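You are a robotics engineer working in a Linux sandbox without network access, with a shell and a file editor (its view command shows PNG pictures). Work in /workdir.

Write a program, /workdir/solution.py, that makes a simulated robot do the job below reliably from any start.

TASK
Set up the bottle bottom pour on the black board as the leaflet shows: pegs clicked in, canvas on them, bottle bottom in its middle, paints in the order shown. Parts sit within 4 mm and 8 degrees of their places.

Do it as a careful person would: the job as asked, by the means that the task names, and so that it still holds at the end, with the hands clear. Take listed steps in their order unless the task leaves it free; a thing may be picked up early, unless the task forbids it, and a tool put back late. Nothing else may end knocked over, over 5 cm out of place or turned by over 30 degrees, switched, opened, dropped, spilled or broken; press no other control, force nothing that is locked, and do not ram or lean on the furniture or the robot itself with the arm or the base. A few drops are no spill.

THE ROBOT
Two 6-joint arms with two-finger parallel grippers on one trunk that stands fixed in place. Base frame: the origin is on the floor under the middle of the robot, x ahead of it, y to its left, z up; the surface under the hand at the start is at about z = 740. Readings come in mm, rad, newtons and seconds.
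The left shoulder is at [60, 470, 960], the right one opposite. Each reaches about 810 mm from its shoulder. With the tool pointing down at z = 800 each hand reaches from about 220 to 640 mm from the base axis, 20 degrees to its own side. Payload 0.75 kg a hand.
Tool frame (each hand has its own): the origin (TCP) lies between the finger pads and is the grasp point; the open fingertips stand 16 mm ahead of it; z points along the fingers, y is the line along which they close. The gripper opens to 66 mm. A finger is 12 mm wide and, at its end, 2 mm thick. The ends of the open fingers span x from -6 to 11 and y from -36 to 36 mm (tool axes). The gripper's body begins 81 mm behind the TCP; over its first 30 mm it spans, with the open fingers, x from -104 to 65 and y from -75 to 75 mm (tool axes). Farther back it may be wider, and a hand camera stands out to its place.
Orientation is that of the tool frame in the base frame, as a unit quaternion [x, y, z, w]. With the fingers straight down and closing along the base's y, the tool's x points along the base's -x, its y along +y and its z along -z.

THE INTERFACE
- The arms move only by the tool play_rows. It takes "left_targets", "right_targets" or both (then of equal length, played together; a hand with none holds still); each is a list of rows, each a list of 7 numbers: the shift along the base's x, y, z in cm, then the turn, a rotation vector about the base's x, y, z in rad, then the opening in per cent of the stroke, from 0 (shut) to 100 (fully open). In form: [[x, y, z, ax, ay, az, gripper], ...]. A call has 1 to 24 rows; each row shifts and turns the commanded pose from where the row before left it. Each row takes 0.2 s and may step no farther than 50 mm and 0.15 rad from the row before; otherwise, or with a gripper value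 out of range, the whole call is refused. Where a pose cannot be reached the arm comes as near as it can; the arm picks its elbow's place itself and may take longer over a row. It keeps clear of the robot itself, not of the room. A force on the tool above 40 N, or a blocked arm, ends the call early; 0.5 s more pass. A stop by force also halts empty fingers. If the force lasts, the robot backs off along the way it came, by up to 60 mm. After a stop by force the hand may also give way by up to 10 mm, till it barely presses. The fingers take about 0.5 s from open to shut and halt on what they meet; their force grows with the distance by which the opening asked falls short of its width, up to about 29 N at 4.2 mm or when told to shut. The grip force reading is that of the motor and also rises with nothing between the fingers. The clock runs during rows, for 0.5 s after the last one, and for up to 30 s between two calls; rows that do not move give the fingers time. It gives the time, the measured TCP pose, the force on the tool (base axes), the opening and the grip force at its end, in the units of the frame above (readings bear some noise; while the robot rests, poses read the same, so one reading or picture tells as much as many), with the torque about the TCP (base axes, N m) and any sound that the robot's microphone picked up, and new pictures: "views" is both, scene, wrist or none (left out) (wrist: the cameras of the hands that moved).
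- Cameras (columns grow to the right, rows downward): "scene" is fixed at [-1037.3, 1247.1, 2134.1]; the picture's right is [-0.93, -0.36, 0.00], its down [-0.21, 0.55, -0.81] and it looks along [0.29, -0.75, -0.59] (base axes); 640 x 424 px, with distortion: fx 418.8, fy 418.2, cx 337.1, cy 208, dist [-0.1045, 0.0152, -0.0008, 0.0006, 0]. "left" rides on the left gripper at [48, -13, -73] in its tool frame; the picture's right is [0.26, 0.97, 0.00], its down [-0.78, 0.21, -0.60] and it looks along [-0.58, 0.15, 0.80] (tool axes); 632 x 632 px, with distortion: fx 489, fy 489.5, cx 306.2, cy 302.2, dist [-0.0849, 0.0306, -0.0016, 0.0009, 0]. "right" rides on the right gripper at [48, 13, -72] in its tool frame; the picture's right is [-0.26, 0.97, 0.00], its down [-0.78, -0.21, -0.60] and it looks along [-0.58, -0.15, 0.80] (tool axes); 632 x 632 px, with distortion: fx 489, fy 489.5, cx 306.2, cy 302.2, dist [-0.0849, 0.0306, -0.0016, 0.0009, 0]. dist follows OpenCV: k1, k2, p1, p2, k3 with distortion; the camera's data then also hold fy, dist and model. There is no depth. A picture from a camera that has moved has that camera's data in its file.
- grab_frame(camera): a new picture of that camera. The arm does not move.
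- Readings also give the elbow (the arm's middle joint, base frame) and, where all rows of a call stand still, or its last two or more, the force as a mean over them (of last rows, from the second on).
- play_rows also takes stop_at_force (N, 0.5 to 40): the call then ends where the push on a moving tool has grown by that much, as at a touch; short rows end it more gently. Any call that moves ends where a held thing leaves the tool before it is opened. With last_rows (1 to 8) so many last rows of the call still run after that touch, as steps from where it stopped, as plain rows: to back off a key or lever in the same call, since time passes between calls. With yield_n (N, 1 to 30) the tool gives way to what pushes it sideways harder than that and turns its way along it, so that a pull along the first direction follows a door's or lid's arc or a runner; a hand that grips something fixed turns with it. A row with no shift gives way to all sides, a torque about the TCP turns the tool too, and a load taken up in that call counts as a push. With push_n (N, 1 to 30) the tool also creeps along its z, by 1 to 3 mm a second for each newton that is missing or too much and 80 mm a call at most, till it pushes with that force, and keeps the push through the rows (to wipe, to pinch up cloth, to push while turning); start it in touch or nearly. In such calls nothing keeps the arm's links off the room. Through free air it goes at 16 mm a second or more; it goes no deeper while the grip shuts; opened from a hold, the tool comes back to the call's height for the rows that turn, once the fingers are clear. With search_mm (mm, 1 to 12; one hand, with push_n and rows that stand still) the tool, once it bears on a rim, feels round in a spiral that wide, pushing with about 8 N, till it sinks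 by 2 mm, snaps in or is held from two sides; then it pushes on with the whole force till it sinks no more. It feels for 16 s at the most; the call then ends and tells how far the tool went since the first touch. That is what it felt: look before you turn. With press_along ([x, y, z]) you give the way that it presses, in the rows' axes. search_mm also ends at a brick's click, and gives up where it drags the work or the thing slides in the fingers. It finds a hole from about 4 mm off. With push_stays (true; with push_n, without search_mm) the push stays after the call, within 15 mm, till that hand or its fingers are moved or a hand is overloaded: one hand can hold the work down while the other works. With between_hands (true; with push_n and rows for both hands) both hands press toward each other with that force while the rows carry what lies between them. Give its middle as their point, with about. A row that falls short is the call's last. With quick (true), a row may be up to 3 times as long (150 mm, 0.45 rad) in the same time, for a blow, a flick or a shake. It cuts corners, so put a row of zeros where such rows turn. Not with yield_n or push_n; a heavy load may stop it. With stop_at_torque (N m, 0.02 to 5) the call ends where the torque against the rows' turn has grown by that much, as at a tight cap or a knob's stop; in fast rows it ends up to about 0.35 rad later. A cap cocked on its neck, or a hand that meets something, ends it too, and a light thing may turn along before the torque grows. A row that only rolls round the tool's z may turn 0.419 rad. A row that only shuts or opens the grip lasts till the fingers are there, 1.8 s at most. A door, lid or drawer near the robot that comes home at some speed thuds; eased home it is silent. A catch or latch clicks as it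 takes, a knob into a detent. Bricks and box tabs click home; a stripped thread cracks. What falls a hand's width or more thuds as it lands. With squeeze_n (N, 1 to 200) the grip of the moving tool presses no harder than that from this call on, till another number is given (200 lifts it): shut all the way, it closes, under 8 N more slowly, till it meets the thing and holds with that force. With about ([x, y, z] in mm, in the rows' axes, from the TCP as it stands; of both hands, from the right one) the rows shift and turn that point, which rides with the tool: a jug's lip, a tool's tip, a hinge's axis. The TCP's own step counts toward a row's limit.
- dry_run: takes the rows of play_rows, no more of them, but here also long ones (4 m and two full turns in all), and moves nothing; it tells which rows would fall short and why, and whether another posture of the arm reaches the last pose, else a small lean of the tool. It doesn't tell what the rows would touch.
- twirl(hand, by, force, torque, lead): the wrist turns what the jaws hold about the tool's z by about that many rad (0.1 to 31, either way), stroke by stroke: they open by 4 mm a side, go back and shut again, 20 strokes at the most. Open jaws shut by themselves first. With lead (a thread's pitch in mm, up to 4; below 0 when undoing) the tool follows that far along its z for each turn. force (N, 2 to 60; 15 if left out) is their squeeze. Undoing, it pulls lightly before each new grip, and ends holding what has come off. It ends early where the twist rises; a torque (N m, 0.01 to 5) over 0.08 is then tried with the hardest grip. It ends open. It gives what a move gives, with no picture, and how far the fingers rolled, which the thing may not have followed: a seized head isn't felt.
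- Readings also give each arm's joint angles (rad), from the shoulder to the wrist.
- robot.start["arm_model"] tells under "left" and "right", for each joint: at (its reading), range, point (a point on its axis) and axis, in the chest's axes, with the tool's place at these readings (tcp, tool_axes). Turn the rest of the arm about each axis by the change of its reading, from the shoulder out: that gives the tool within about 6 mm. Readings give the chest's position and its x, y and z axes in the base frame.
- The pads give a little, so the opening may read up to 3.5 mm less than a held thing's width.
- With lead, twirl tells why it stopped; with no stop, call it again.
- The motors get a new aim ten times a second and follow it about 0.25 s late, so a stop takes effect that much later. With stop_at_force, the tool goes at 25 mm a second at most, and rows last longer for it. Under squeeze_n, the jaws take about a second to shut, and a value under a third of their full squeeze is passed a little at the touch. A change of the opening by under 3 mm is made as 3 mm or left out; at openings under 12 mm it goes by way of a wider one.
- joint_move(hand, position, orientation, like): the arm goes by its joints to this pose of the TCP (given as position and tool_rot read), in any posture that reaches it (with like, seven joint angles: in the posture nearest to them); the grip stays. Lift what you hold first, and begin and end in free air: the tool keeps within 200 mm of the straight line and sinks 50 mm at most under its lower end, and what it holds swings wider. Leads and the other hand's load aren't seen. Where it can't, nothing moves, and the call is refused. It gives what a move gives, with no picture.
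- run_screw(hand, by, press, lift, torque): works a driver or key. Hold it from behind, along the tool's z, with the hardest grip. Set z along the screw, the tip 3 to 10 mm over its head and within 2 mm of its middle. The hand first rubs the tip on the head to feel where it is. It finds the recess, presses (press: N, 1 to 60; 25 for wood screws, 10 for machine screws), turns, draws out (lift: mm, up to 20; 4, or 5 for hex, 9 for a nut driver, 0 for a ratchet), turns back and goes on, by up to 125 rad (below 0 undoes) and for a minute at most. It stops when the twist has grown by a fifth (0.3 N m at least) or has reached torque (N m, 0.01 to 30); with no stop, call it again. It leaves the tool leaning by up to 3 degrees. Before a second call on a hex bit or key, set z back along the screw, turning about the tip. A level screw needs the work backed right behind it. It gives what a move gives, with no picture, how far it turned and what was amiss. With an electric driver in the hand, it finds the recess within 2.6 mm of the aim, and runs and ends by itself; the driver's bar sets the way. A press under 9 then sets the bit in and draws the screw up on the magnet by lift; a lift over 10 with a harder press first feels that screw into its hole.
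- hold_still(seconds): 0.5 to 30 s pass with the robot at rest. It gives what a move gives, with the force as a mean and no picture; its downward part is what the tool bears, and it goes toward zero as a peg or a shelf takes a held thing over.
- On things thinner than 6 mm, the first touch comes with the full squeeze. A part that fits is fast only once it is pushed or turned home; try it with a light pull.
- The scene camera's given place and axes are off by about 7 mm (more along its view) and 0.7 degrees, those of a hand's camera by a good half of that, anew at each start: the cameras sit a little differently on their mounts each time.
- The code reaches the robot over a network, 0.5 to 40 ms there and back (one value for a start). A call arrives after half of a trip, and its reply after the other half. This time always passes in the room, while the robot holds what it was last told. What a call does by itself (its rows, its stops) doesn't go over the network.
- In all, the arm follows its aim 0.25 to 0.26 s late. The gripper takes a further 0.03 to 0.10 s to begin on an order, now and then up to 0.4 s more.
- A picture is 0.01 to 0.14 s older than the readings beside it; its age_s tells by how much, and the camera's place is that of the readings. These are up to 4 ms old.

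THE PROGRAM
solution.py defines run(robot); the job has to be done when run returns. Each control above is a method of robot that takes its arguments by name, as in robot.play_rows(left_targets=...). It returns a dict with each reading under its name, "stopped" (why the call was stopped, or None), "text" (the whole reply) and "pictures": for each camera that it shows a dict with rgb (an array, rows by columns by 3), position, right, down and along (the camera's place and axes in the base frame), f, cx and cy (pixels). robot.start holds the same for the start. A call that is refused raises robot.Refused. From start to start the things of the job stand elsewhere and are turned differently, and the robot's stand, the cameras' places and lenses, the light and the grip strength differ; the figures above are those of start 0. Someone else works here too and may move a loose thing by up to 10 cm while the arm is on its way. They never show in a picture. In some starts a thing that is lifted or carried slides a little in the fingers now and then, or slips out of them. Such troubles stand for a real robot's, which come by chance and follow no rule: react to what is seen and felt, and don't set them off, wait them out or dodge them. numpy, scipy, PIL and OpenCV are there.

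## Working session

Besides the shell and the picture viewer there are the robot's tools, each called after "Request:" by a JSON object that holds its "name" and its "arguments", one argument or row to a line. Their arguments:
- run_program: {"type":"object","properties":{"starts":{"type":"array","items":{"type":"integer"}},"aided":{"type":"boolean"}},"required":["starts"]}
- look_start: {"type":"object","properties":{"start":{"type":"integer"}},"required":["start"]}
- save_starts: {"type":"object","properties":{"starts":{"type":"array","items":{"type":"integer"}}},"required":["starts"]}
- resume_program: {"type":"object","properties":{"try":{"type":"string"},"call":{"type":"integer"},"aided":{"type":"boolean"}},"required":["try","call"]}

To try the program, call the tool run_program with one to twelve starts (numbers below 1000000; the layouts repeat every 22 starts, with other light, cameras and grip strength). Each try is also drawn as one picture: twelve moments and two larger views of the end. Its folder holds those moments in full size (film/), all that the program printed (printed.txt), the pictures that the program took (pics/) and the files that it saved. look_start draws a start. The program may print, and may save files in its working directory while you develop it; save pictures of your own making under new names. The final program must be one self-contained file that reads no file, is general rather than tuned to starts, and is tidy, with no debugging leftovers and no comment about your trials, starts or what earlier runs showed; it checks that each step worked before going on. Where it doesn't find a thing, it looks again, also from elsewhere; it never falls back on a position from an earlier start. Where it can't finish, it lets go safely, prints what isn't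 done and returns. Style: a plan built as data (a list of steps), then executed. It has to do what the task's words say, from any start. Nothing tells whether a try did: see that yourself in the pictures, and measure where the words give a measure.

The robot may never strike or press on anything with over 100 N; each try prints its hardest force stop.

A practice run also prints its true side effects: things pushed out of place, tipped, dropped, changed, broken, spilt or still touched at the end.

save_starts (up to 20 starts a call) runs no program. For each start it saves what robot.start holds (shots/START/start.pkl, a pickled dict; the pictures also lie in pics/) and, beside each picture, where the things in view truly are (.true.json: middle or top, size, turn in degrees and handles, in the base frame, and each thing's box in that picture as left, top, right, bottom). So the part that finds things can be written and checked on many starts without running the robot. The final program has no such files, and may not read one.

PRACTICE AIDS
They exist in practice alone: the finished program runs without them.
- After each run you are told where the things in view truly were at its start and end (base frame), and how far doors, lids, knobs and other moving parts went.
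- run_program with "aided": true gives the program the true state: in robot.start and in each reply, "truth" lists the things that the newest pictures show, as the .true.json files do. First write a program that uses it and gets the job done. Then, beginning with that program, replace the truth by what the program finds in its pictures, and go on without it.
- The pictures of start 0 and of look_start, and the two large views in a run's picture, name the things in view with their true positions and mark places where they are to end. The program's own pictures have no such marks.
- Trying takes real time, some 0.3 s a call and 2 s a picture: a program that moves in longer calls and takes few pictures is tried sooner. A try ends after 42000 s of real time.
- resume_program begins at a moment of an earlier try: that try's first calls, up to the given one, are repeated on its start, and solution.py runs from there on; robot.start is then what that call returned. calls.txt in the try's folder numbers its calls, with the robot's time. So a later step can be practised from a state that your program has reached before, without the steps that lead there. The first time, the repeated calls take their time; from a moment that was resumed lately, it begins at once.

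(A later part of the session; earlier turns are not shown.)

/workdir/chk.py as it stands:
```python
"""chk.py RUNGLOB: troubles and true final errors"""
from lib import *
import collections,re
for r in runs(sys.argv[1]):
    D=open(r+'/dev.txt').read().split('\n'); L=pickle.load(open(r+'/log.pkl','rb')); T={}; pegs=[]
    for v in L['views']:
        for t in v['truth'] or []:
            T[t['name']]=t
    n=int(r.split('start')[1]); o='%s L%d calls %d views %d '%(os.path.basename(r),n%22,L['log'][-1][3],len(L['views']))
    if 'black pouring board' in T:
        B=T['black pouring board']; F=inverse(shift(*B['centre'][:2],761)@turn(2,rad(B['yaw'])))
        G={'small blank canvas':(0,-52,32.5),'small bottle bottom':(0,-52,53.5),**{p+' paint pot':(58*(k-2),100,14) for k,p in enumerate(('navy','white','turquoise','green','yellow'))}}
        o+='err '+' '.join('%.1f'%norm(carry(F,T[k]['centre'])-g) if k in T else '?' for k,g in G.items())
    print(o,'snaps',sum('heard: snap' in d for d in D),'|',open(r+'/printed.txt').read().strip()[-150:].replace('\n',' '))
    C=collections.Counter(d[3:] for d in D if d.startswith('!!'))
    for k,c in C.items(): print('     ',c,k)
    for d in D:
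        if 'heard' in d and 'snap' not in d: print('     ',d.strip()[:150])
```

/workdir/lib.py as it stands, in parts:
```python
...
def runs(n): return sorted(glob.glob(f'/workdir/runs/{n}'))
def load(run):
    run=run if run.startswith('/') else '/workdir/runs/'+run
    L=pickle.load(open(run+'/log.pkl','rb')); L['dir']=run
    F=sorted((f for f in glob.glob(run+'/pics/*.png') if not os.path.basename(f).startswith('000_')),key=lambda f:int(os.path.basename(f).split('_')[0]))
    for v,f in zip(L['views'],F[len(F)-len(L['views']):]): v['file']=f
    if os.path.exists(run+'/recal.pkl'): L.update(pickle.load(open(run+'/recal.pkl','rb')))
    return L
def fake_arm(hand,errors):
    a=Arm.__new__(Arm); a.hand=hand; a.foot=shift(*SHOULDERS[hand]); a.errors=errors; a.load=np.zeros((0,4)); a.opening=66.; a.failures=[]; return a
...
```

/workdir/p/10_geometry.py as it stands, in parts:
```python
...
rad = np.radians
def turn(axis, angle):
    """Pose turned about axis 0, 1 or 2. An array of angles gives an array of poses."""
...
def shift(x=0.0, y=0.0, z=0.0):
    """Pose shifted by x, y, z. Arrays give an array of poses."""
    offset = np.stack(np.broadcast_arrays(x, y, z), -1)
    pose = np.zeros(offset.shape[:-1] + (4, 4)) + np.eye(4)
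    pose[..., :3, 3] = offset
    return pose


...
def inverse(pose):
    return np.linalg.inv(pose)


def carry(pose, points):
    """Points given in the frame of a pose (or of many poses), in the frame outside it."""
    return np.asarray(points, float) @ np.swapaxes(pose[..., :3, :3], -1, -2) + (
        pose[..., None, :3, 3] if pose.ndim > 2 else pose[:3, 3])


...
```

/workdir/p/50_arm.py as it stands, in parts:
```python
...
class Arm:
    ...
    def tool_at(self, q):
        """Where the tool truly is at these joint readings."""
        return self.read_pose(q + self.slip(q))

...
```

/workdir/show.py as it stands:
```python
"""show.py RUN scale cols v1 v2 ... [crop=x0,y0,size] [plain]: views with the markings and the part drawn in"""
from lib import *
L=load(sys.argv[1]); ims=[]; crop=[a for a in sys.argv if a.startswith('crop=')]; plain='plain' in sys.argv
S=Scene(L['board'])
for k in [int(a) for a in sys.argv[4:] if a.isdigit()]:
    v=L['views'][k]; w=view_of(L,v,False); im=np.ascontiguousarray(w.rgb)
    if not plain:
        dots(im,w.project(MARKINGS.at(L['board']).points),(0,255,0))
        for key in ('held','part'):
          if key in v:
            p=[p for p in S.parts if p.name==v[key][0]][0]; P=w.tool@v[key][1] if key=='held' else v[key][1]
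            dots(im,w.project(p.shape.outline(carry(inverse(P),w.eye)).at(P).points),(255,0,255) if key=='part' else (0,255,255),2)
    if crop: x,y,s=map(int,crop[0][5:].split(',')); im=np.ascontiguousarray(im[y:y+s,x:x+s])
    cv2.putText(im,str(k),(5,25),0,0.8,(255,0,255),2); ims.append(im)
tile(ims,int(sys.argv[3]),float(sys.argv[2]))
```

```bash
cd /workdir; ls runs | grep 038; for s in 71 72 73 74 76 77 78 81 82; do python chk.py 038_start$s; done 2>&1 | cut -c1-170
```

```text
038_start71
038_start72
038_start73
038_start74
038_start76
038_start77
038_start78
038_start79
038_start81
038_start82
038_start83
038_start84
038_start71 L5 calls 915 views 168 err 2.2 1.4 1.1 0.6 0.5 1.1 2.1 snaps 4 | The pour is set up.
      1 the peg 3 is not where it was thought to be
      1 the right arm did not arrive
038_start72 L6 calls 1030 views 194 err 1.1 1.1 0.6 0.8 0.9 0.3 1.5 snaps 4 | The pour is set up.
      1 the white paint has slid in the fingers
038_start73 L7 calls 1085 views 209 err 1.6 1.2 0.4 0.6 0.5 1.5 0.6 snaps 4 | The pour is set up.
      1 the left arm did not arrive
      1 something is in the way of the left hand
038_start74 L8 calls 1581 views 310 err 2.1 2.1 0.0 305.2 389.5 190.2 216.9 snaps 4 | Giving up: the white paint cannot be set in place. Not in place: white paint, turquo
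      1 the canvas has slid in the fingers
      1 the white paint has slipped from the fingers
      4 the white paint is nowhere to be seen
038_start76 L10 calls 1074 views 203 err 0.8 1.7 1.2 2.4 0.2 1.5 0.8 snaps 4 | The pour is set up.
      1 the peg 3 is not where it was thought to be
      1 the peg 4 has slid in the fingers
      1 the peg 4 is not where it was thought to be
      1 the bottle bottom is not where it was thought to be
038_start77 L11 calls 848 views 154 err 1.1 1.6 1.0 1.2 1.6 2.5 0.3 snaps 4 | The pour is set up.
038_start78 L12 calls 899 views 167 err 2.3 2.3 0.0 0.0 2.0 1.4 1.0 snaps 4 | The pour is set up.
      1 the peg 4 is not where it was thought to be
038_start81 L15 calls 874 views 163 err 41.7 308.7 556.3 398.3 206.8 243.6 319.7 snaps 4 | iving up: the canvas cannot be set in place. Not in place: canvas, bottle botto
      2 the peg 1 is not where it was thought to be
      1 the peg 4 is not where it was thought to be
      2 the canvas has slid in the fingers
      1 there is no way to bring the canvas to its place
      6 the canvas is not where it was thought to be
      1 the black board is not where it was thought to be
      1 the right arm has no free way
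      3 no hand can take the canvas
038_start82 L16 calls 1041 views 184 err 1.0 2.7 1.7 1.7 0.3 1.3 0.9 snaps 4 | The pour is set up.
      1 the canvas has slid in the fingers
```

```bash
cd /workdir && awk '/checkpoint peg 4/,0' runs/038_start81/dev.txt | cut -c1-150 | head -90
```

```text
== checkpoint peg 4 call 558
 plan canvas left g17 tilt 68 cost 2.3 -> left g17 tilt 64 cost 2.6 GOAL
  v110 confirm  [0.4 0.0 0.3 | -0.3 0.7 -0.0] 65/71
  v111 confirm  [0.6 -0.0 0.1 | 0.2 -0.0 -0.0] 58/68
  v112 confirm  [0.7 0.3 0.5 | 0.0 -0.1 -0.0] 50/63
  #578 shut gap 23.1
  v113 in hand [-0.3 -1.1 -0.1 | 0.3 0.7 -0.7] 40/48 (slid 52/63) gap 16.1
#584 REFUSED joint_move it found no way there; nothing moved
  v114 in hand [-53.6 0.8 6.8 | -0.7 -55.1 -0.3] 31/48 (slid 58/67) gap 16.1
!! the canvas has slid in the fingers
  v115 in hand [0.1 -0.1 0.0 | -0.1 -0.1 -0.1] 56/67 (slid 53/65) gap 16.1
!! there is no way to bring the canvas to its place
  v117 located [474.2 -50.  786.2] lean 10
 plan canvas right g17 tilt 61 cost 6.1 -> right g17 tilt 58 cost 3.6 GOAL
  v118 confirm  [0.2 -0.3 1.1 | 0.3 0.1 0.1] 135/158
  v119 confirm  [0.1 -0.4 1.0 | 0.0 -0.3 -0.1] 138/157
  #628 approach err [1.1 1.0 1.9 | 0.3 -0.3 -0.1]
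  v120 confirm FAIL [2.4 10.7 0.2 | -0.7 0.0 4.9] 149/159
!! the canvas is not where it was thought to be
  v122 located [469.3 -53.6 785.5] lean 10
 plan canvas left g17 tilt 56 cost 8.4 -> left g17 tilt 56 cost 3.6 GOAL
  v123 confirm  [-0.4 -0.5 1.2 | -0.3 0.4 0.1] 60/65
  v124 confirm  [0.2 -1.5 1.6 | -0.2 0.1 0.0] 52/64
  #660 approach err [1.4 0.1 2.0 | -0.7 -0.4 -0.1]
  v125 confirm FAIL [-2.6 5.7 1.1 | -4.4 -0.8 8.1] 32/72
!! the canvas is not where it was thought to be
  v127 located [469.4 -58.  781.8] lean 10
 plan canvas right g17 tilt 62 cost 4.9 -> right g17 tilt 56 cost 3.4 GOAL
  v128 confirm FAIL [3.0 -3.1 0.3 | 3.3 0.3 8.1] 27/65
!! the canvas is not where it was thought to be
  v130 located [470.3 -44.5 781.9] lean 10
 plan canvas right g17 tilt 63 cost 5.8 -> right g17 tilt 58 cost 3.6 GOAL
  v131 confirm  [0.4 -0.0 0.8 | 0.1 -0.0 -0.0] 146/162
  v132 confirm  [-0.3 -0.2 0.7 | -0.1 0.1 -0.0] 140/162
  v133 confirm  [0.6 0.2 0.9 | -0.1 -0.0 0.6] 133/163
  #705 shut gap 24.7
  v134 in hand [-23.8 0.3 -29.2 | 1.1 -25.6 -1.0] 49/111 (slid 38/55) gap 16.1
  v135 in hand [1.9 1.1 -18.2 | 0.8 -0.8 2.3] 23/55 (slid 40/47) gap 16.1
  v135 board [-0.3 -1.2 0.0 | 0.0 0.0 -0.6] 19/36
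!! the canvas has slid in the fingers
  v136 in hand [0.2 0.4 -0.1 | 0.1 0.2 -0.2] 39/48 (slid 41/48) gap 16.1
 plan canvas held -> right g17 tilt 70 cost 3.1 GOAL
#713 REFUSED joint_move it found no way there; nothing moved
  v137 in hand [0.1 0.1 -0.2 | -0.2 0.4 0.1] 38/48 (slid 41/48) gap 16.1
  v137 board [-0.6 6.0 0.0 | 0.0 0.0 0.2] 16/74
!! the black board is not where it was thought to be
  v141 in hand [-3.9 0.2 -14.6 | 0.3 -7.2 0.0] 12/20 (slid 28/39) gap 16.1
 plan canvas held -> right g17 tilt 66 cost 3.8 GOAL
#743 REFUSED joint_move it found no way there; nothing moved
  v142 in hand [-0.1 0.5 0.1 | -0.6 0.1 -0.1] 34/40 (slid 31/42) gap 16.1
  #759 shut gap 16.9
  v143 lying [5.6 7.2 1.1 | 1.4 0.0 3.8] 25/65
!! the right arm has no free way
  v145 located [508.1   0.5 781.2] lean 9
 plan canvas right g17 tilt 59 cost 5.5 -> right g17 tilt 58 cost 3.6 GOAL
  v146 confirm  [0.2 -0.1 1.2 | 0.1 -0.1 -0.1] 154/160
  v147 confirm  [0.1 0.4 1.5 | 0.0 -0.2 0.1] 155/160
  #793 approach err [0.6 1.1 2.0 | 0.1 -0.4 0.2]
  v148 confirm FAIL [1.1 2.6 1.7 | 1.4 0.4 3.9] 24/162
!! the canvas is not where it was thought to be
  v150 located [511.2   6.2 779.5] lean 8
 plan canvas left g17 tilt 50 cost 5.0 -> left g17 tilt 64 cost 2.5 GOAL
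  v151 confirm  [0.3 -0.1 0.4 | -0.3 0.4 -0.0] 56/57
  v152 confirm FAIL [7.0 -1.8 1.0 | -2.5 2.3 -3.4] 24/75
!! the canvas is not where it was thought to be
  v154 located [506.7  -5.7 777.5] lean 7
 plan canvas left g17 tilt 43 cost 12.3 -> left g17 tilt 64 cost 2.5 GOAL
  v155 confirm  [0.0 -0.7 1.0 | -0.2 0.2 0.0] 46/52
  #843 approach err [-0.4 2.2 -2.5 | 0.4 0.4 0.2]
  v156 confirm FAIL [-4.9 -2.7 0.3 | -1.7 3.4 -6.9] 18/52
!! the canvas is not where it was thought to be
  v158 located [491.1 -14.5 776.5] lean 6
!! no hand can take the canvas
  v160 located [491.  -14.3 776.7] lean 6
!! no hand can take the canvas
  v162 located [491.  -14.5 776.7] lean 6
!! no hand can take the canvas
END 192.572033028
```

```bash
cd /workdir && python show.py 038_start81 0.5 4 112 113 114 115 116 117 118 120 && cat t4.py && python - <<'E'
from lib import *
L=load('038_start81'); a=fake_arm('left',L['errors']['left'])
for m in L['moves']:
    if 577<=m['n']<=600:
        T=a.tool_at(m['q']); print(m['n'],m['kind'],m['hand'],m['q'].round(2),T[:3,3].round(),'z',T[:3,2],'y',T[:3,1],np.round(m['F']),round(m['t'],1))
for k in range(110,118):
    print(k,[(t['name'][:9],t['centre'],t['yaw'],t['tilt']) for t in L['views'][k]['truth'] if 'blank' in t['name'] or 'turq' in t['name'] or 'black' in t['name']])
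E
```

```text
from lib import *
L=load(sys.argv[1]); a,b=int(sys.argv[2]),int(sys.argv[3])
np.set_printoptions(precision=3, suppress=True, linewidth=200)
for m in L['moves']:
    if a<=m['n']<=b:
        A=fake_arm(m['hand'],L['errors'][m['hand']])
        print(m['n'],m['kind'],'rows',0 if m['aims'] is None else len(m['aims']),'q',m['q'],'q-aim',m['q']-m['aim'],'dq',m['q']-m['q0'],'F',np.round(m['F']),A.tool_at(m['q'])[:3,3].round(1))
578 play left [ 0.08  0.97  1.4  -1.15  1.49 -2.33] [515. 323. 791.] z [-0.15 -0.92 -0.36] y [-0.06 -0.35  0.93] [4. 2. 6.] 815.1
579 play left [ 0.08  0.79  1.45 -1.12  1.53 -2.45] [516. 326. 864.] z [-0.15 -0.91 -0.38] y [-0.06 -0.38  0.92] [15.  1. -8.] 819.1
581 swing left [ 0.08  0.4   1.45 -1.11  1.52 -2.45] [ 519.  326. 1044.] z [ 0.02 -0.9  -0.44] y [-0.41 -0.4   0.82] [ 1. -1. -7.] 821.3
582 swing left [-0.16  0.36  1.49 -0.19  0.74 -1.46] [604. 356. 971.] z [ 0.52 -0.21 -0.83] y [-0.83  0.11 -0.55] [17. -3. -1.] 823.8
583 swing left [-0.39  0.32  1.53  0.75 -0.05 -0.5 ] [ 640.  221. 1095.] z [ 0.88 -0.42 -0.23] y [0.47 0.85 0.25] [13. -8. -4.] 828.9
586 play left [-0.62  0.28  1.57  1.64 -0.85  0.52] [ 414.   26. 1101.] z [ 0.04 -0.97 -0.23] y [-0.34 -0.23  0.91] [10. -7. -2.] 836.2
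586 swing left [-0.62  0.28  1.57  1.64 -0.85  0.52] [ 414.   26. 1101.] z [ 0.04 -0.97 -0.23] y [-0.34 -0.23  0.91] [10. -7. -2.] 836.2
587 swing left [-0.62  0.68  1.58  1.62 -0.85  0.54] [425.  21. 879.] z [-0.06 -0.9  -0.44] y [-0.04 -0.43  0.9 ] [ 0. -1.  4.] 837.6
588 play left [-0.62  0.68  1.58  1.63 -0.86  0.53] [424.  21. 877.] z [-0.07 -0.9  -0.44] y [-0.04 -0.44  0.9 ] [-5.  4.  2.] 838.7
590 play left [-0.62  0.68  1.58  1.63 -0.86  0.53] [424.  21. 876.] z [-0.07 -0.9  -0.44] y [-0.04 -0.44  0.9 ] [-6.  2.  2.] 840.7
592 play left [-0.62  0.7   1.58  1.62 -0.86  0.55] [424.  22. 866.] z [-0.07 -0.89 -0.44] y [-0.04 -0.44  0.9 ] [-2.  2.  4.] 843.5
593 play left [-0.62  0.72  1.58  1.6  -0.86  0.58] [423.  21. 858.] z [-0.07 -0.9  -0.44] y [-0.04 -0.44  0.9 ] [-7.  4.  5.] 845.0
594 play left [-0.62  0.74  1.57  1.58 -0.86  0.61] [425.  20. 854.] z [-0.07 -0.9  -0.43] y [-0.05 -0.43  0.9 ] [-10.   8.   8.] 846.6
595 play left [-0.62  0.75  1.57  1.56 -0.86  0.63] [426.  20. 849.] z [-0.06 -0.9  -0.43] y [-0.04 -0.43  0.9 ] [-1. -0.  8.] 848.3
597 play left [-0.62  0.75  1.57  1.56 -0.86  0.63] [426.  21. 848.] z [-0.06 -0.9  -0.43] y [-0.05 -0.43  0.9 ] [ 1. -0. -0.] 850.8
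598 play left [-0.62  0.75  1.57  1.56 -0.86  0.63] [426.  21. 848.] z [-0.06 -0.9  -0.43] y [-0.05 -0.43  0.9 ] [ 0. -1. -2.] 852.1
599 play left [-0.62  0.69  1.58  1.63 -0.86  0.54] [423.  22. 874.] z [-0.07 -0.89 -0.44] y [-0.04 -0.44  0.9 ] [11. -8. -9.] 854.3
600 play left [-0.62  0.69  1.58  1.63 -0.86  0.54] [423.  22. 874.] z [-0.07 -0.89 -0.44] y [-0.04 -0.44  0.9 ] [-3.  0.  1.] 856.6
110 [('black pou', [509.0, -52.0, 750.0], -94.0, 0), ('small bla', [539.0, 254.0, 787.0], -99.0, 0), ('turquoise', [480.0, -281.0, 775.0], -154.0, 0)]
111 [('black pou', [509.0, -52.0, 750.0], -94.0, 0), ('small bla', [539.0, 254.0, 787.0], -99.0, 0), ('turquoise', [480.0, -281.0, 775.0], -154.0, 0)]
112 [('black pou', [509.0, -52.0, 750.0], -94.0, 0), ('small bla', [539.0, 254.0, 787.0], -99.0, 0), ('turquoise', [480.0, -281.0, 775.0], -154.0, 0)]
113 [('black pou', [509.0, -52.0, 750.0], -94.0, 0), ('small bla', [539.0, 259.0, 840.0], -100.0, 21), ('turquoise', [480.0, -281.0, 775.0], -154.0, 0)]
114 [('black pou', [509.0, -52.0, 750.0], -94.0, 0), ('small bla', [453.0, -46.0, 845.0], -98.0, 26), ('turquoise', [480.0, -281.0, 775.0], -154.0, 0)]
115 [('black pou', [509.0, -52.0, 750.0], -94.0, 0), ('small bla', [453.0, -46.0, 845.0], -98.0, 26), ('turquoise', [480.0, -281.0, 775.0], -154.0, 0)]
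116 [('black pou', [509.0, -52.0, 750.0], -94.0, 0), ('small bla', [475.0, -49.0, 787.0], -118.0, 10), ('turquoise', [480.0, -281.0, 775.0], -154.0, 0)]
117 [('black pou', [509.0, -52.0, 750.0], -94.0, 0), ('small bla', [475.0, -49.0, 787.0], -118.0, 10), ('turquoise', [480.0, -281.0, 775.0], -154.0, 0)]
```

View /workdir/v/a.png

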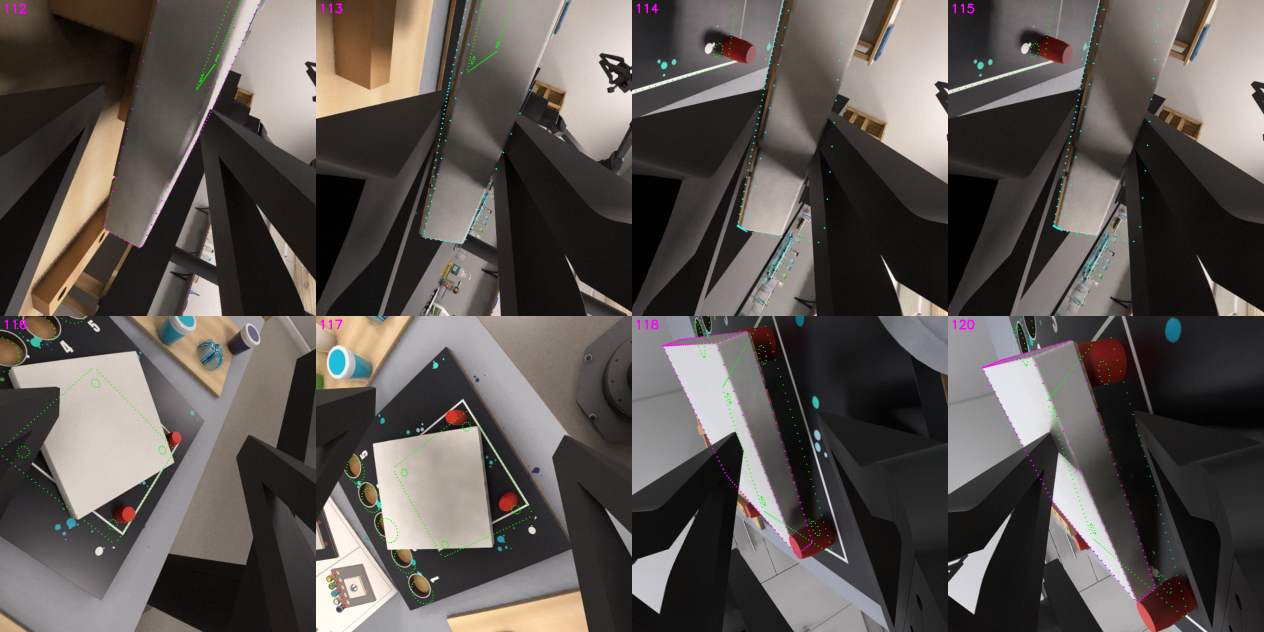

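```bash
cd /workdir && awk '/checkpoint navy/,0' runs/038_start74/dev.txt | cut -c1-150 | head -20; python - <<'E'
from lib import *
L=load('038_start74'); last=None
for k,v in enumerate(L['views']):
    t=[(t['centre'],t['yaw'],t['tilt']) for t in v['truth'] if 'white' in t['name']]
    if k>125 and t!=last: print(k,v['hand'],t); last=t
E
```

```text
== checkpoint navy paint call 814
 plan white paint right g47 tilt 1 cost 0.0 -> right g47 tilt 0 cost 0.0 [376. -72. 787.]
  v151 confirm  [-0.1 0.1 -0.2 | -0.2 0.9 0.0] 40/41
  v152 confirm  [-0.2 0.1 -0.2 | 0.3 -0.3 -0.0] 43/46
  v153 confirm  [0.2 -0.2 -0.3 | -0.0 -0.1 -0.0] 42/44
  #833 shut gap 44.0
  v154 in hand [-0.2 -0.4 0.3 | 0.2 -0.0 0.0] 36/36 (slid 36/36) gap 44.0
  v155 in hand [0.0 0.0 -0.0 | 0.0 0.0 0.0] 36/36 (slid 36/36) gap 44.0
  v156 in hand [0.0 0.0 -0.1 | 0.0 -0.0 -0.0] 36/36 (slid 36/36) gap 44.0
  v157 confirm  [0.9 -0.4 -1.2 | -0.4 0.2 -0.0] 69/78
 plan white paint left g47 tilt 30 cost 0.1 -> left g47 tilt 30 cost 0.1 GOAL
  v159 confirm  [-1.0 0.3 -0.2 | 0.6 0.3 -0.0] 25/25
  v160 confirm  [-0.5 0.7 -0.1 | 0.5 0.4 -0.0] 33/36
  v161 confirm  [0.7 -0.8 -0.4 | -0.5 0.1 0.0] 35/36
  #878 shut gap 45.1
   #879 stopped in row 9 (left hand): the held thing left the tool; the commanded pose is now the measured one stopped in row 9 (left hand): the held 
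!! the white paint has slipped from the fingers
!! the white paint is nowhere to be seen
!! the white paint is nowhere to be seen
!! the white paint is nowhere to be seen
126 left [([499.0, -164.0, 775.0], -37.0, 0)]
154 right [([499.0, -165.0, 822.0], -37.0, 0)]
155 right [([377.0, -71.0, 835.0], 64.0, 1)]
156 right [([377.0, -73.0, 805.0], 65.0, 1)]
157 right [([377.0, -72.0, 787.0], 65.0, 0)]
162 left [([416.0, -137.0, 772.0], -3.0, 162)]
```

View /workdir/runs/038_start74/film.png

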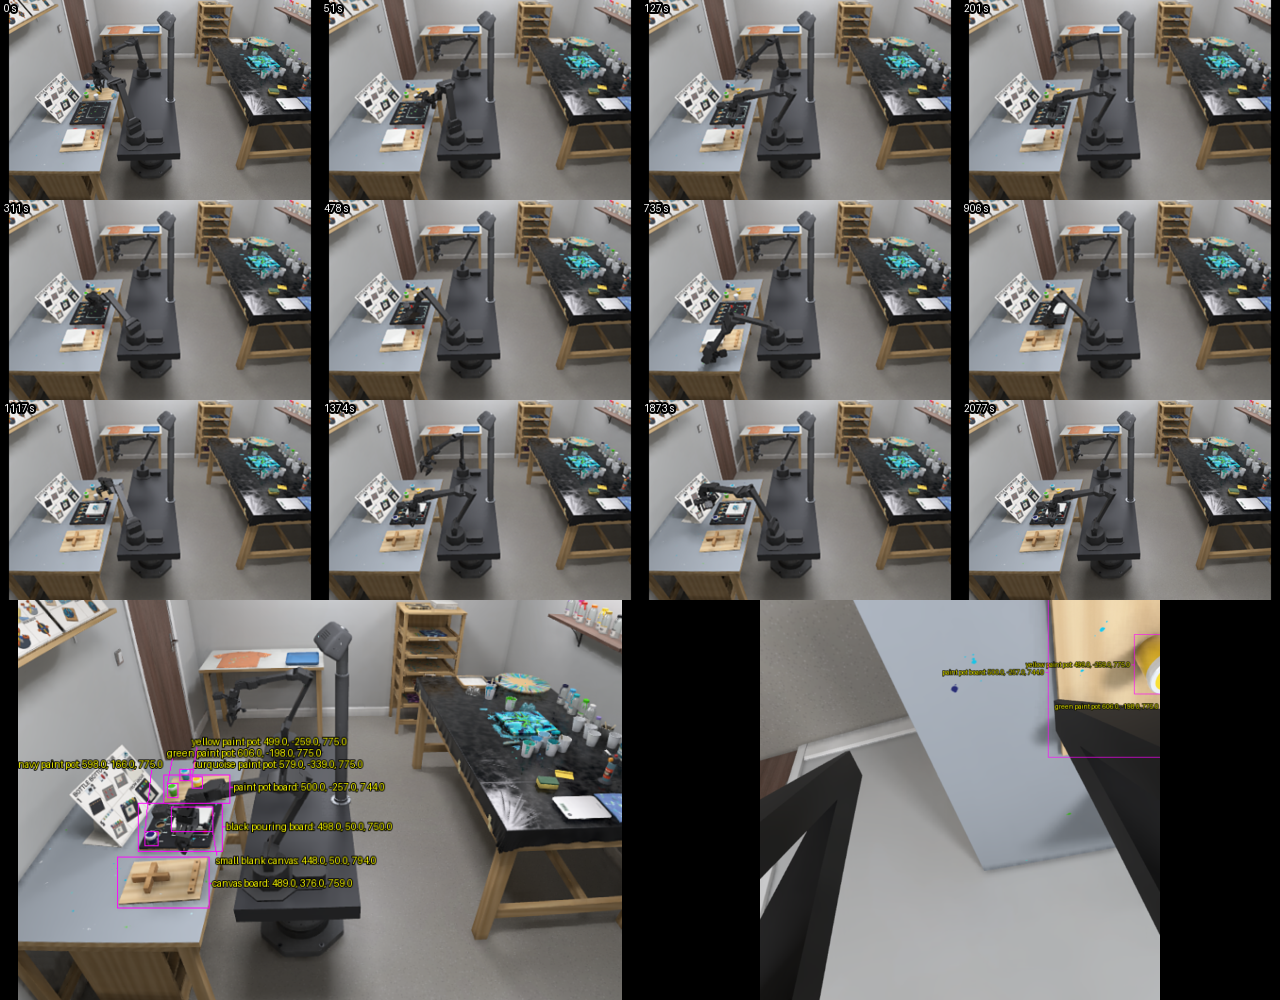

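```bash
cd /workdir && tail -5 runs/038_start74/dev.txt | cut -c1-200; python - <<'E'
from lib import *
L=load('038_start74')
for m in L['moves'][-8:]:
    a=fake_arm(m['hand'],L['errors'][m['hand']]); T=a.tool_at(m['q']); print(m['n'],m['kind'],m['hand'],m['q'].round(2),T[:3,3].round(),round(m['t'],1))
E
python show.py 038_start74 0.5 4 162 163 164 165 plain; grep -h -B3 -A3 "did not arrive\|in the way" runs/038_start7[13]/dev.txt | cut -c1-220
```

```text
!! the white paint is nowhere to be seen
!! the white paint is nowhere to be seen
!! the white paint is nowhere to be seen
!! the white paint is nowhere to be seen
END 211.414345045
1572 play left [-0.27  0.06  1.73 -0.27  1.42  0.08] [ 394.  324. 1000.] 2063.7
1574 play left [-0.27  0.06  1.73 -0.27  1.42  0.08] [ 393.  324. 1000.] 2065.2
1575 swing left [-0.28  0.21  1.5  -0.13  1.32 -1.2 ] [ 478.  326. 1003.] 2067.1
1576 swing left [-0.28  0.36  1.25 -0.01  1.24 -2.47] [ 559.  326. 1010.] 2068.9
1577 play left [-0.28  0.36  1.25 -0.01  1.23 -2.48] [ 560.  326. 1010.] 2070.0
1579 swing left [-0.14 -0.09  1.76  0.    1.13 -1.26] [ 455.  414. 1041.] 2074.4
1580 swing left [-0.01 -0.53  2.26  0.02  1.04 -0.04] [ 330.  470. 1011.] 2076.2
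1581 play left [-0.   -0.53  2.26  0.02  1.04 -0.04] [ 330.  470. 1010.] 2077.3
  #449 press 15 [-0.1 -0.1  3.7] F[-5. -1. 24.]
   #450 None heard: snap
  #450 press 22 [-0.4 -0.3  0.3] F[-4. -2. 26.]
!! the right arm did not arrive
  v88 located [ 521.  -180.8  768.8] lean 2
miss [1.7 0. ]
== checkpoint peg 3 call 471
--
  v121 confirm  [0.5 0.4 -0.4 | 0.1 -0.1 -0.0] 59/68
  #625 shut gap 21.7
  v122 in hand [0.5 0.9 0.8 | -0.8 0.2 -0.1] 33/39 (slid 37/41) gap 16.2
!! the left arm did not arrive
  v123 in hand [0.1 -0.2 0.2 | 0.0 -0.5 0.0] 36/38 (slid 36/39) gap 16.2
 plan canvas held -> left g17 tilt 63 cost 3.6 GOAL
#632 REFUSED joint_move it found no way there; nothing moved
  v124 in hand [0.1 -0.1 0.0 | 0.2 -0.4 0.1] 34/37 (slid 36/37) gap 16.2
  #638 approach err [-13.3 20.5 41.7 | 0.8 4.3 -5.6]
!! something is in the way of the left hand
  v125 in hand [0.0 -0.0 0.0 | 0.1 -0.3 0.0] 34/36 (slid 58/69) gap 16.2
 plan canvas held -> left g17 tilt 63 cost 5.2 GOAL
  v126 in hand [0.0 -0.2 -0.0 | 0.1 0.1 -0.2] 31/36 (slid 37/39) gap 16.2
```

View /workdir/v/a.png

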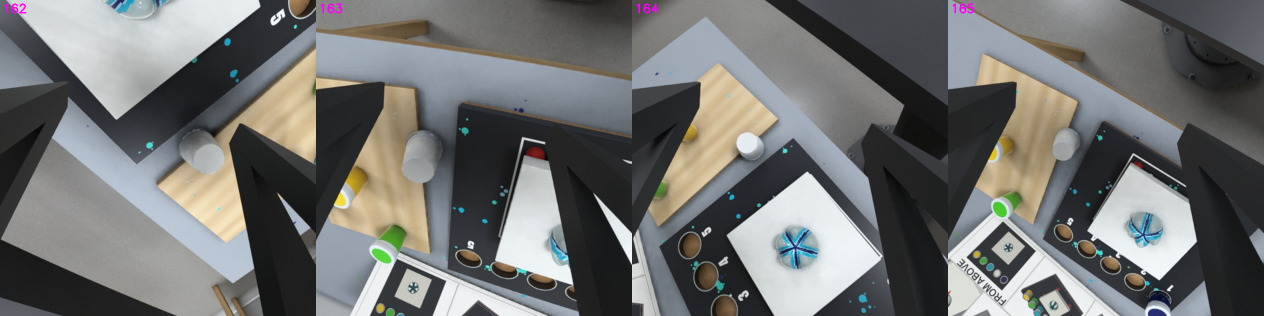

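```bash
cd /workdir && python t4.py 038_start73 625 650 | cut -c1-210; python t4.py 038_start71 451 462 | cut -c1-210; python - <<'E'
from lib import *
for r in runs('03[568]_*'):
    try: L=load(r)
    except Exception: continue
    H=[v for v in L['views'] if v.get('held',('',))[0]=='canvas']
    print(r[-2:],' '.join('%s%+d'%(v['hand'][0],np.sign(v['q'][4])) for v in H[:4]),end=' | ')
E
```

```text
625 play rows 0 q [ 0.199  0.929  1.478 -1.213  1.455 -2.236] q-aim [ 0.003  0.034 -0.005 -0.001  0.007  0.009] dq [-0.001 -0.013  0.001 -0.007  0.004  0.008] F [12.  4. -4.] [523.1 372.3 795.4]
626 play rows 13 q [ 0.196  0.759  1.526 -1.179  1.498 -2.374] q-aim [-0.     0.049 -0.005  0.007 -0.009 -0.001] dq [-0.003 -0.17   0.049  0.034  0.043 -0.137] F [12.  2. -8.] [520.3 371.7 863.6]
628 swing rows 6 q [ 0.195  0.357  1.525 -1.175  1.495 -2.376] q-aim [0.002 0.043 0.01  0.009 0.001 0.001] dq [-0.001 -0.402 -0.001  0.004 -0.003 -0.002] F [ 1.  2. -6.] [ 523.3  371.7 1044.7]
629 swing rows 6 q [-0.064  0.266  1.665 -0.298  0.743 -1.32 ] q-aim [-0.003  0.044 -0.004  0.006  0.01  -0.006] dq [-0.259 -0.091  0.14   0.876 -0.751  1.055] F [16. -2. -1.] [565.4 394.1 959.3]
634 play rows 33 q [-0.557  0.427  1.929  1.545 -0.824  0.689] q-aim [ 0.015 -0.041 -0.024  0.113 -0.043 -0.117] dq [-0.242  0.253  0.127  0.755 -0.811  1.166] F [ 3. -1.  3.] [375.7  79.  905.2]
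634 swing rows 6 q [-0.557  0.427  1.929  1.545 -0.824  0.689] q-aim [ 0.015 -0.041 -0.024  0.113 -0.043 -0.117] dq [-0.242  0.253  0.127  0.755 -0.811  1.166] F [ 3. -1.  3.] [375.7  79.  905.2]
635 play rows 0 q [-0.557  0.428  1.93   1.545 -0.824  0.689] q-aim [ 0.014 -0.041 -0.023  0.113 -0.043 -0.117] dq [-0.     0.     0.001  0.    -0.     0.   ] F [ 3. -2.  2.] [375.4  79.1 904.8]
637 play rows 3 q [-0.557  0.428  1.906  1.621 -0.861  0.599] q-aim [ 0.013 -0.014 -0.01   0.108 -0.055 -0.117] dq [ 0.     0.001 -0.024  0.076 -0.037 -0.09 ] F [-4.  3. -2.] [368.9  78.5 907.3]
639 play rows 3 q [-0.557  0.428  1.932  1.549 -0.816  0.692] q-aim [ 0.001  0.02  -0.002  0.009  0.004 -0.002] dq [-0.     0.001  0.027 -0.079  0.045  0.097] F [ 7. -2. -1.] [376.   80.3 902.6]
641 swing rows 6 q [-0.572  0.475  1.958  1.417 -0.772  0.811] q-aim [ 0.005  0.005 -0.005  0.013 -0.004 -0.009] dq [-0.015  0.047  0.025 -0.132  0.044  0.119] F [ 3. -0.  3.] [380.4  77.3 880.5]
642 play rows 0 q [-0.573  0.476  1.959  1.413 -0.771  0.813] q-aim [ 0.004  0.006 -0.004  0.009 -0.003 -0.007] dq [-0.001  0.001  0.001 -0.004  0.     0.002] F [ 4. -1.  4.] [380.2  77.2 879.9]
644 play rows 3 q [-0.588  0.502  1.949  1.399 -0.756  0.829] q-aim [ 0.003  0.006  0.013  0.009  0.002 -0.003] dq [-0.015  0.027 -0.01  -0.014  0.015  0.016] F [-9.  7.  3.] [378.7  72.2 869.3]
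645 play rows 3 q [-0.602  0.522  1.935  1.375 -0.751  0.85 ] q-aim [ 0.003  0.007  0.016  0.002 -0.001  0.004] dq [-0.014  0.02  -0.014 -0.024  0.006  0.021] F [-9.  8.  4.] [378.7  65.5 865. ]
646 play rows 3 q [-0.616  0.54   1.916  1.36  -0.739  0.846] q-aim [0.002 0.006 0.015 0.004 0.001 0.001] dq [-0.014  0.018 -0.019 -0.014  0.012 -0.004] F [-9.  7.  4.] [379.7  58.5 861.4]
647 play rows 2 q [-0.615  0.54   1.911  1.369 -0.741  0.841] q-aim [-0.003  0.043  0.012  0.012  0.005 -0.004] dq [ 0.001 -0.001 -0.004  0.008 -0.002 -0.005] F [-0. -0. -8.] [380.3  58.3 862.4]
648 play rows 2 q [-0.615  0.539  1.91   1.365 -0.74   0.852] q-aim [-0.003  0.043  0.011  0.009  0.006 -0.005] dq [-0.    -0.001 -0.001 -0.003  0.001  0.01 ] F [-1. -0. -7.] [381.   57.9 863.5]
649 play rows 3 q [-0.613  0.563  1.91   1.338 -0.743  0.887] q-aim [-0.002  0.003  0.01   0.005  0.009 -0.004] dq [ 0.001  0.024 -0.001 -0.028 -0.002  0.036] F [-5.  4.  4.] [382.4  58.3 854.4]
650 play rows 0 q [-0.613  0.566  1.909  1.335 -0.748  0.888] q-aim [-0.001  0.006  0.009  0.003  0.003 -0.003] dq [ 0.     0.003 -0.001 -0.002 -0.005  0.001] F [-7.  5.  3.] [382.   57.9 854.1]
452 play rows 0 q [ 0.451  0.741  2.012 -0.367 -0.764  0.149] q-aim [-0.     0.02   0.004 -0.     0.003  0.   ] dq [-0.    -0.     0.     0.    -0.001 -0.   ] F [ 1.  2. -1.] [ 513.6 -188.3  781.7]
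453 play rows 0 q [ 0.451  0.741  2.012 -0.367 -0.764  0.149] q-aim [-0.     0.02   0.004 -0.     0.003  0.   ] dq [-0. -0.  0. -0.  0.  0.] F [ 0.  0. -1.] [ 513.6 -188.3  781.8]
454 play rows 9 q [ 0.451  0.606  2.051 -0.406 -0.673  0.203] q-aim [-0.     0.039 -0.     0.007 -0.    -0.008] dq [ 0.    -0.135  0.039 -0.039  0.091  0.054] F [  8.   3. -10.] [ 513.1 -189.   824.8]
455 play rows 0 q [ 0.452  0.605  2.052 -0.41  -0.675  0.208] q-aim [ 0.     0.038  0.     0.003 -0.003 -0.004] dq [ 0.001 -0.001  0.001 -0.004 -0.003  0.005] F [-4. -1.  0.] [ 512.6 -188.1  825.6]
456 swing rows 6 q [ 0.524  0.315  2.057 -0.474 -0.389  1.505] q-aim [-0.001  0.041 -0.002  0.004  0.003 -0.013] dq [ 0.072 -0.29   0.005 -0.063  0.286  1.298] F [ 9.  4. -6.] [ 501.  -168.5  928.3]
457 swing rows 6 q [ 0.59   0.319  2.064 -0.544 -0.113  2.825] q-aim [-0.003  0.004 -0.    -0.005 -0.005  0.001] dq [ 0.067  0.004  0.006 -0.071  0.276  1.319] F [-0.  1.  2.] [ 471.1 -173.7  880.4]
458 play rows 0 q [ 0.592  0.32   2.065 -0.538 -0.11   2.825] q-aim [-0.001  0.004  0.001  0.001 -0.002  0.001] dq [ 0.002  0.     0.001  0.006  0.003 -0.   ] F [-0. -1.  2.] [ 470.1 -173.7  879.3]
460 play rows 0 q [ 0.592  0.32   2.066 -0.539 -0.11   2.824] q-aim [-0.001  0.004  0.002  0.001 -0.002  0.001] dq [ 0.     0.     0.001 -0.     0.    -0.   ] F [-1. -2.  2.] [ 469.8 -173.9  878.8]
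461 swing rows 6 q [ 0.53   0.262  2.08   0.132 -0.063  2.729] q-aim [ 0.001  0.039 -0.001 -0.055 -0.002  0.049] dq [-0.063 -0.058  0.014  0.671  0.047 -0.095] F [10.  5. -6.] [ 491.7 -215.7  898.3]
49 l+1 l-1 | 50 l+1 l+1 l-1 | 51 l+1 l-1 | 52 l+1 l-1 | 53 l+1 l-1 l-1 l-1 | 54 l+1 l-1 | 55 l+1 l-1 | 56 l+1 l-1 | 57 l+1 l-1 | 58 l+1 l-1 | 59 l+1 l-1 | 60 l+1 l-1 l-1 l-1 | 61 l+1 l-1 | 62 l+1 l-1 | 63 l+1 l-1 | 64  | 65 l+1 l-1 | 66 l+1 l-1 | 67 l+1 l-1 | 68 l+1 l-1 | 69 l+1 l-1 | 70 l+1 l-1 | 75 l+1 l-1 | 80 l+1 l-1 r-1 r-1 | 71 l+1 l-1 | 72 l+1 l-1 l-1 l-1 | 73 l+1 l-1 l-1 l-1 | 74 l+1 l-1 l-1 l+1 | 76 l+1 l-1 | 77 l+1 l-1 | 78 l+1 l-1 | 81 l+1 l-1 l-1 r-1 | 82 l+1 l-1 r+1 r-1 | 
```

```bash
cd /workdir && cat > t22.py <<'E'
"""in-hand canvas estimates against truth (centre, tool axes)"""
from lib import *
def align(L):
    B=[t for v in L['views'] for t in v['truth'] or [] if 'black' in t['name']][0]
    S=pickle.load(open(L['dir']+'/state_ready.pkl','rb'))
    return S['board']@inverse(shift(*B['centre'][:2],761)@turn(2,rad(B['yaw']))@shift(0,-2))
def cases(name='canvas',key='blank'):
    for r in runs('032_*')+runs('03[5689]_*')+runs('04*'):
        try: L=load(r); A=align(L)
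        except Exception: continue
        for k,v in enumerate(L['views']):
            t=[t for t in v['truth'] or [] if key in t['name']]
            if v.get('held',('',))[0]==name and t:
                T=fake_arm(v['hand'],L['errors'][v['hand']]).tool_at(v['q'])
                yield r,L,k,carry(inverse(T)@A,t[0]['centre'])
if __name__=='__main__':
    last=None
    for r,L,k,c in cases():
        if r!=last: print('\n'+r[-2:],end=' '); last=r
        e=L['views'][k]['held'][1][:3,3]; print('v%d'%k,c.round().astype(int),(e-c).round().astype(int),end=';')
E
python t22.py | cut -c1-230
```

```text
47 v143 [38 -2 65] [ 8  1 -3];v144 [40  0 64] [ 6  0 -3];
48 v121 [32  1 72] [ 1 -1 -2];v122 [32  1 72] [ 1 -1 -1];
49 v117 [29  2 71] [ 8 -4 -4];v118 [33  2 72] [ 5 -2 -4];
50 v97 [28  2 74] [-22  -3  -3];v103 [-28   1  68] [ 3 -1 -1];v104 [-27   2  69] [ 2 -1 -2];
51 v107 [30  2 73] [ 7 -2 -6];v108 [30  1 72] [ 8 -1 -5];
52 v115 [31  1 71] [ 7 -2 -4];v116 [32  1 72] [ 6 -3 -4];
53 v113 [32  1 71] [ 1 -1  0];v114 [28 -1 76] [ 5  0 -5];v137 [ 5 -2 68] [ 5  0 -3];v138 [ 5 -1 68] [ 4 -1 -4];
54 v101 [32  2 72] [ 6 -2 -4];v102 [32  2 72] [ 7 -2 -4];
55 v80 [39 -1 66] [ 3 -1  0];v81 [40 -1 65] [ 2 -1  0];
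56 v90 [40 -1 67] [ 8  0 -6];v91 [40 -1 67] [ 8 -1 -6];
57 v102 [31  2 71] [ 7 -1 -5];v103 [31  1 71] [ 7 -1 -4];
58 v115 [29  2 72] [ 4 -4 -2];v116 [28  2 73] [ 5 -4 -5];
59 v96 [29  3 71] [ 8 -2 -4];v97 [28  1 74] [ 8 -2 -6];
60 v104 [31  1 71] [ 2 -1  2];v105 [33  1 70] [ 0 -1  2];v109 [34  0 76] [-1 -1  1];v110 [34 -1 77] [0 0 0];v121 [ 1  0 75] [-2  0 -5];v122 [ 2  0 75] [ 7  0 -5];v123 [ 2  0 75] [ 7  1 -5];v124 [ 2  0 74] [ 7  0 -5];
61 v107 [36  1 69] [ 0 -1 -2];v108 [34  0 68] [ 2  0 -1];
62 v100 [33  2 71] [ 3 -2 -3];v101 [30  1 73] [ 6 -1 -5];
63 v94 [37 -2 70] [ 6  0 -4];v95 [38 -2 69] [ 5  0 -4];
65 v81 [35  2 70] [ 1 -3 -3];v82 [33  1 69] [ 3 -3 -2];
66 v101 [38 -2 68] [ 4  1 -3];v102 [37 -2 68] [ 4  0 -4];
67 v89 [29  1 70] [ 6 -1 -2];v90 [32  2 70] [ 3 -1 -2];
68 v112 [36  2 69] [ 0 -1 -2];v113 [34  2 69] [ 2 -1 -1];
69 v105 [36 -1 69] [2 0 0];v106 [41  0 66] [-2  0  4];
70 v108 [35  3 67] [ 1 -3  0];v109 [34  1 68] [ 1  0 -1];
75 v100 [31  1 69] [ 5 -1 -2];v101 [32  1 71] [ 4 -1 -3];
80 v101 [30  1 70] [ 6 -1 -3];v102 [33  1 70] [ 3 -1 -3];v111 [ 0  1 68] [ 3  1 -1];v112 [ 0  2 69] [ 3  0 -2];
71 v100 [33  2 69] [ 4 -2 -2];v101 [36  1 69] [ 2 -1 -2];
72 v98 [32  2 70] [ 4 -3 -3];v99 [30  1 73] [ 5 -2 -5];v108 [-1  2 69] [ 1 -1 -1];v109 [-1  2 69] [ 2 -1 -1];
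73 v122 [33  2 71] [ 3 -1 -3];v123 [33  0 71] [ 3  1 -2];v124 [33  1 71] [ 3 -1 -3];v125 [33  1 71] [ 3  0 -2];v126 [33  0 71] [ 4  0 -2];
74 v104 [34  0 70] [0 0 2];v105 [39  0 69] [-1  0  1];v106 [39  1 69] [-1 -1  0];v107 [39  0 68] [0 0 1];v118 [ 0  2 70] [ 1 -1 -2];v119 [-1  2 70] [ 2 -1 -1];
76 v128 [34  2 69] [ 3 -1 -2];v129 [34  2 69] [ 2 -1 -2];
77 v80 [37 -1 70] [0 0 1];v81 [38 -1 69] [-1  0  2];
78 v90 [38 -1 69] [ 7  0 -5];v91 [38 -1 69] [ 7  0 -4];
81 v113 [32  2 68] [ 5 -2 -2];v114 [33  0 73] [-50   0  -1];v115 [33  1 73] [-50  -1   0];v134 [-43  -1  65] [-16   2 -26];v135 [-44  -2  66] [-13   4 -45];v136 [-44  -1  66] [-13   4 -45];v137 [-43  -1  65] [-14   4 -45];v141 [-4
82 v109 [33  1 68] [ 3 -1 -1];v110 [38  0 70] [ 5  0 -5];v121 [ 2 -2 72] [ 45   4 -23];v122 [ 1 -1 72] [ 1  2 -6];v123 [ 1 -1 72] [ 2  1 -1];v124 [ 1 -1 73] [ 2  1 -2];
```

```bash
cd /workdir && for r in 036_start80 038_start72 038_start74 038_start82; do echo $r; awk '/checkpoint peg 4/,/checkpoint canvas/' runs/$r/dev.txt | grep -v "REFUSED\|shut gap\|==" | cut -c1-100 | grep "lying\|plan\|!!\|confirm.* [0-9]*/[12][0-9][0-9]"; done
```

```text
036_start80
 plan canvas left g17 tilt 66 cost 2.4 -> left g17 tilt 64 cost 2.6 GOAL
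  v103 lying [-2.5 -5.1 0.2 | -0.2 -0.0 -1.8] 51/56
  v104 lying [-1.3 -3.0 0.3 | -0.1 0.1 -2.3] 52/56
  v105 lying [-0.2 -0.5 0.3 | 0.1 0.3 -3.0] 49/53
  v106 confirm  [-2.2 -2.4 -0.2 | -0.3 -0.1 -2.0] 242/248
 plan canvas right g17 tilt 66 cost 2.1 -> right g17 tilt 64 cost 2.1 GOAL
  v113 lying [0.9 3.9 0.3 | 0.0 0.1 0.4] 59/62
  v114 lying [0.2 0.6 0.4 | -0.1 0.2 -0.1] 60/63
  v115 confirm  [0.6 0.8 -0.1 | 0.3 -0.3 -0.3] 262/282
038_start72
 plan canvas left g17 tilt 68 cost 2.4 -> left g17 tilt 64 cost 2.6 GOAL
  v100 lying [-4.0 -7.4 0.1 | 0.1 -0.2 -3.5] 57/61
  v101 lying [-3.1 -2.2 -0.1 | 0.0 -0.1 -1.1] 59/62
  v102 lying [0.2 -0.1 0.3 | 0.1 -0.2 0.4] 60/62
  v103 confirm  [-1.7 -2.0 -0.1 | 0.1 -0.3 -2.1] 255/258
 plan canvas left g17 tilt 64 cost 2.2 -> left g17 tilt 64 cost 2.2 GOAL
  v110 lying [-0.9 -4.3 0.2 | 0.3 -0.1 -1.1] 69/76
  v111 lying [-2.4 -1.9 0.4 | 0.4 0.0 -0.3] 72/77
  v112 lying [-1.2 -0.7 -0.3 | -0.1 -0.0 -0.1] 71/77
  v113 lying [0.4 0.1 -0.2 | -0.0 -0.0 -0.7] 73/78
  v114 confirm  [1.2 0.1 -0.2 | -0.0 -0.3 -1.4] 267/269
038_start74
 plan canvas left g17 tilt 68 cost 2.2 -> left g17 tilt 64 cost 2.6 GOAL
!! the canvas has slid in the fingers
 plan canvas held -> left g17 tilt 54 cost 3.3 GOAL
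  v108 lying [7.0 -1.4 -0.6 | -0.0 -0.2 0.3] 49/61
  v109 lying [3.7 -2.3 -0.6 | 0.1 -0.2 0.1] 54/63
  v110 lying [1.1 -1.3 -0.6 | -0.0 -0.2 -0.3] 51/61
  v111 lying [1.3 -1.6 -0.8 | -0.0 -0.0 -0.5] 54/64
  v112 lying [1.7 -2.4 -0.7 | 0.0 -0.2 -0.3] 52/63
  v113 confirm  [-4.4 -3.8 -0.8 | -0.2 -0.3 -2.5] 239/268
 plan canvas left g17 tilt 64 cost 2.4 -> left g17 tilt 64 cost 2.2 GOAL
  v120 lying [-4.3 -4.8 0.3 | 0.4 0.4 -1.8] 68/74
  v121 lying [-1.1 -0.9 -0.0 | 0.2 0.4 -1.6] 72/76
  v122 lying [-1.3 -0.5 -0.2 | -0.1 0.3 -1.3] 70/75
  v123 lying [-1.3 -2.6 -0.3 | -0.2 0.2 -1.1] 70/75
  v124 lying [-1.4 -1.9 -0.1 | -0.2 0.3 -0.9] 70/76
  v125 confirm  [1.8 0.2 -0.0 | -0.0 -0.0 -0.9] 259/260
038_start82
 plan canvas left g17 tilt 68 cost 2.2 -> left g17 tilt 64 cost 3.3 GOAL
  v111 lying [-4.0 -6.3 0.3 | 0.2 0.0 -5.0] 51/57
  v112 lying [-2.4 -1.5 0.3 | 0.3 0.0 -3.3] 50/58
  v113 lying [-3.1 -2.4 -0.1 | 0.5 -0.2 -0.8] 48/55
  v114 lying [-1.2 -0.7 0.5 | 0.7 -0.4 -0.3] 51/55
  v115 lying [-0.8 -0.2 -0.0 | -0.1 -0.2 -0.0] 48/56
  v116 confirm  [-2.3 -0.9 -0.5 | -0.1 -0.1 -1.9] 229/231
 plan canvas right g17 tilt 60 cost 2.7 -> right g17 tilt 60 cost 2.6 GOAL
!! the canvas has slid in the fingers
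 plan canvas held -> right g17 tilt 60 cost 2.6 GOAL
  v125 lying [8.4 5.1 -1.1 | 0.0 -0.7 0.7] 73/82
  v126 lying [1.9 2.3 -1.1 | -0.0 -0.7 2.0] 72/81
  v127 lying [1.9 2.8 -1.2 | 0.1 -0.8 1.7] 73/84
  v128 lying [0.2 1.4 -0.9 | 0.1 -0.6 1.7] 75/84
  v129 lying [0.2 1.7 -0.7 | 0.0 -0.5 0.8] 75/85
  v130 confirm  [-0.8 -0.8 -0.5 | 0.1 -0.2 1.0] 256/256
```

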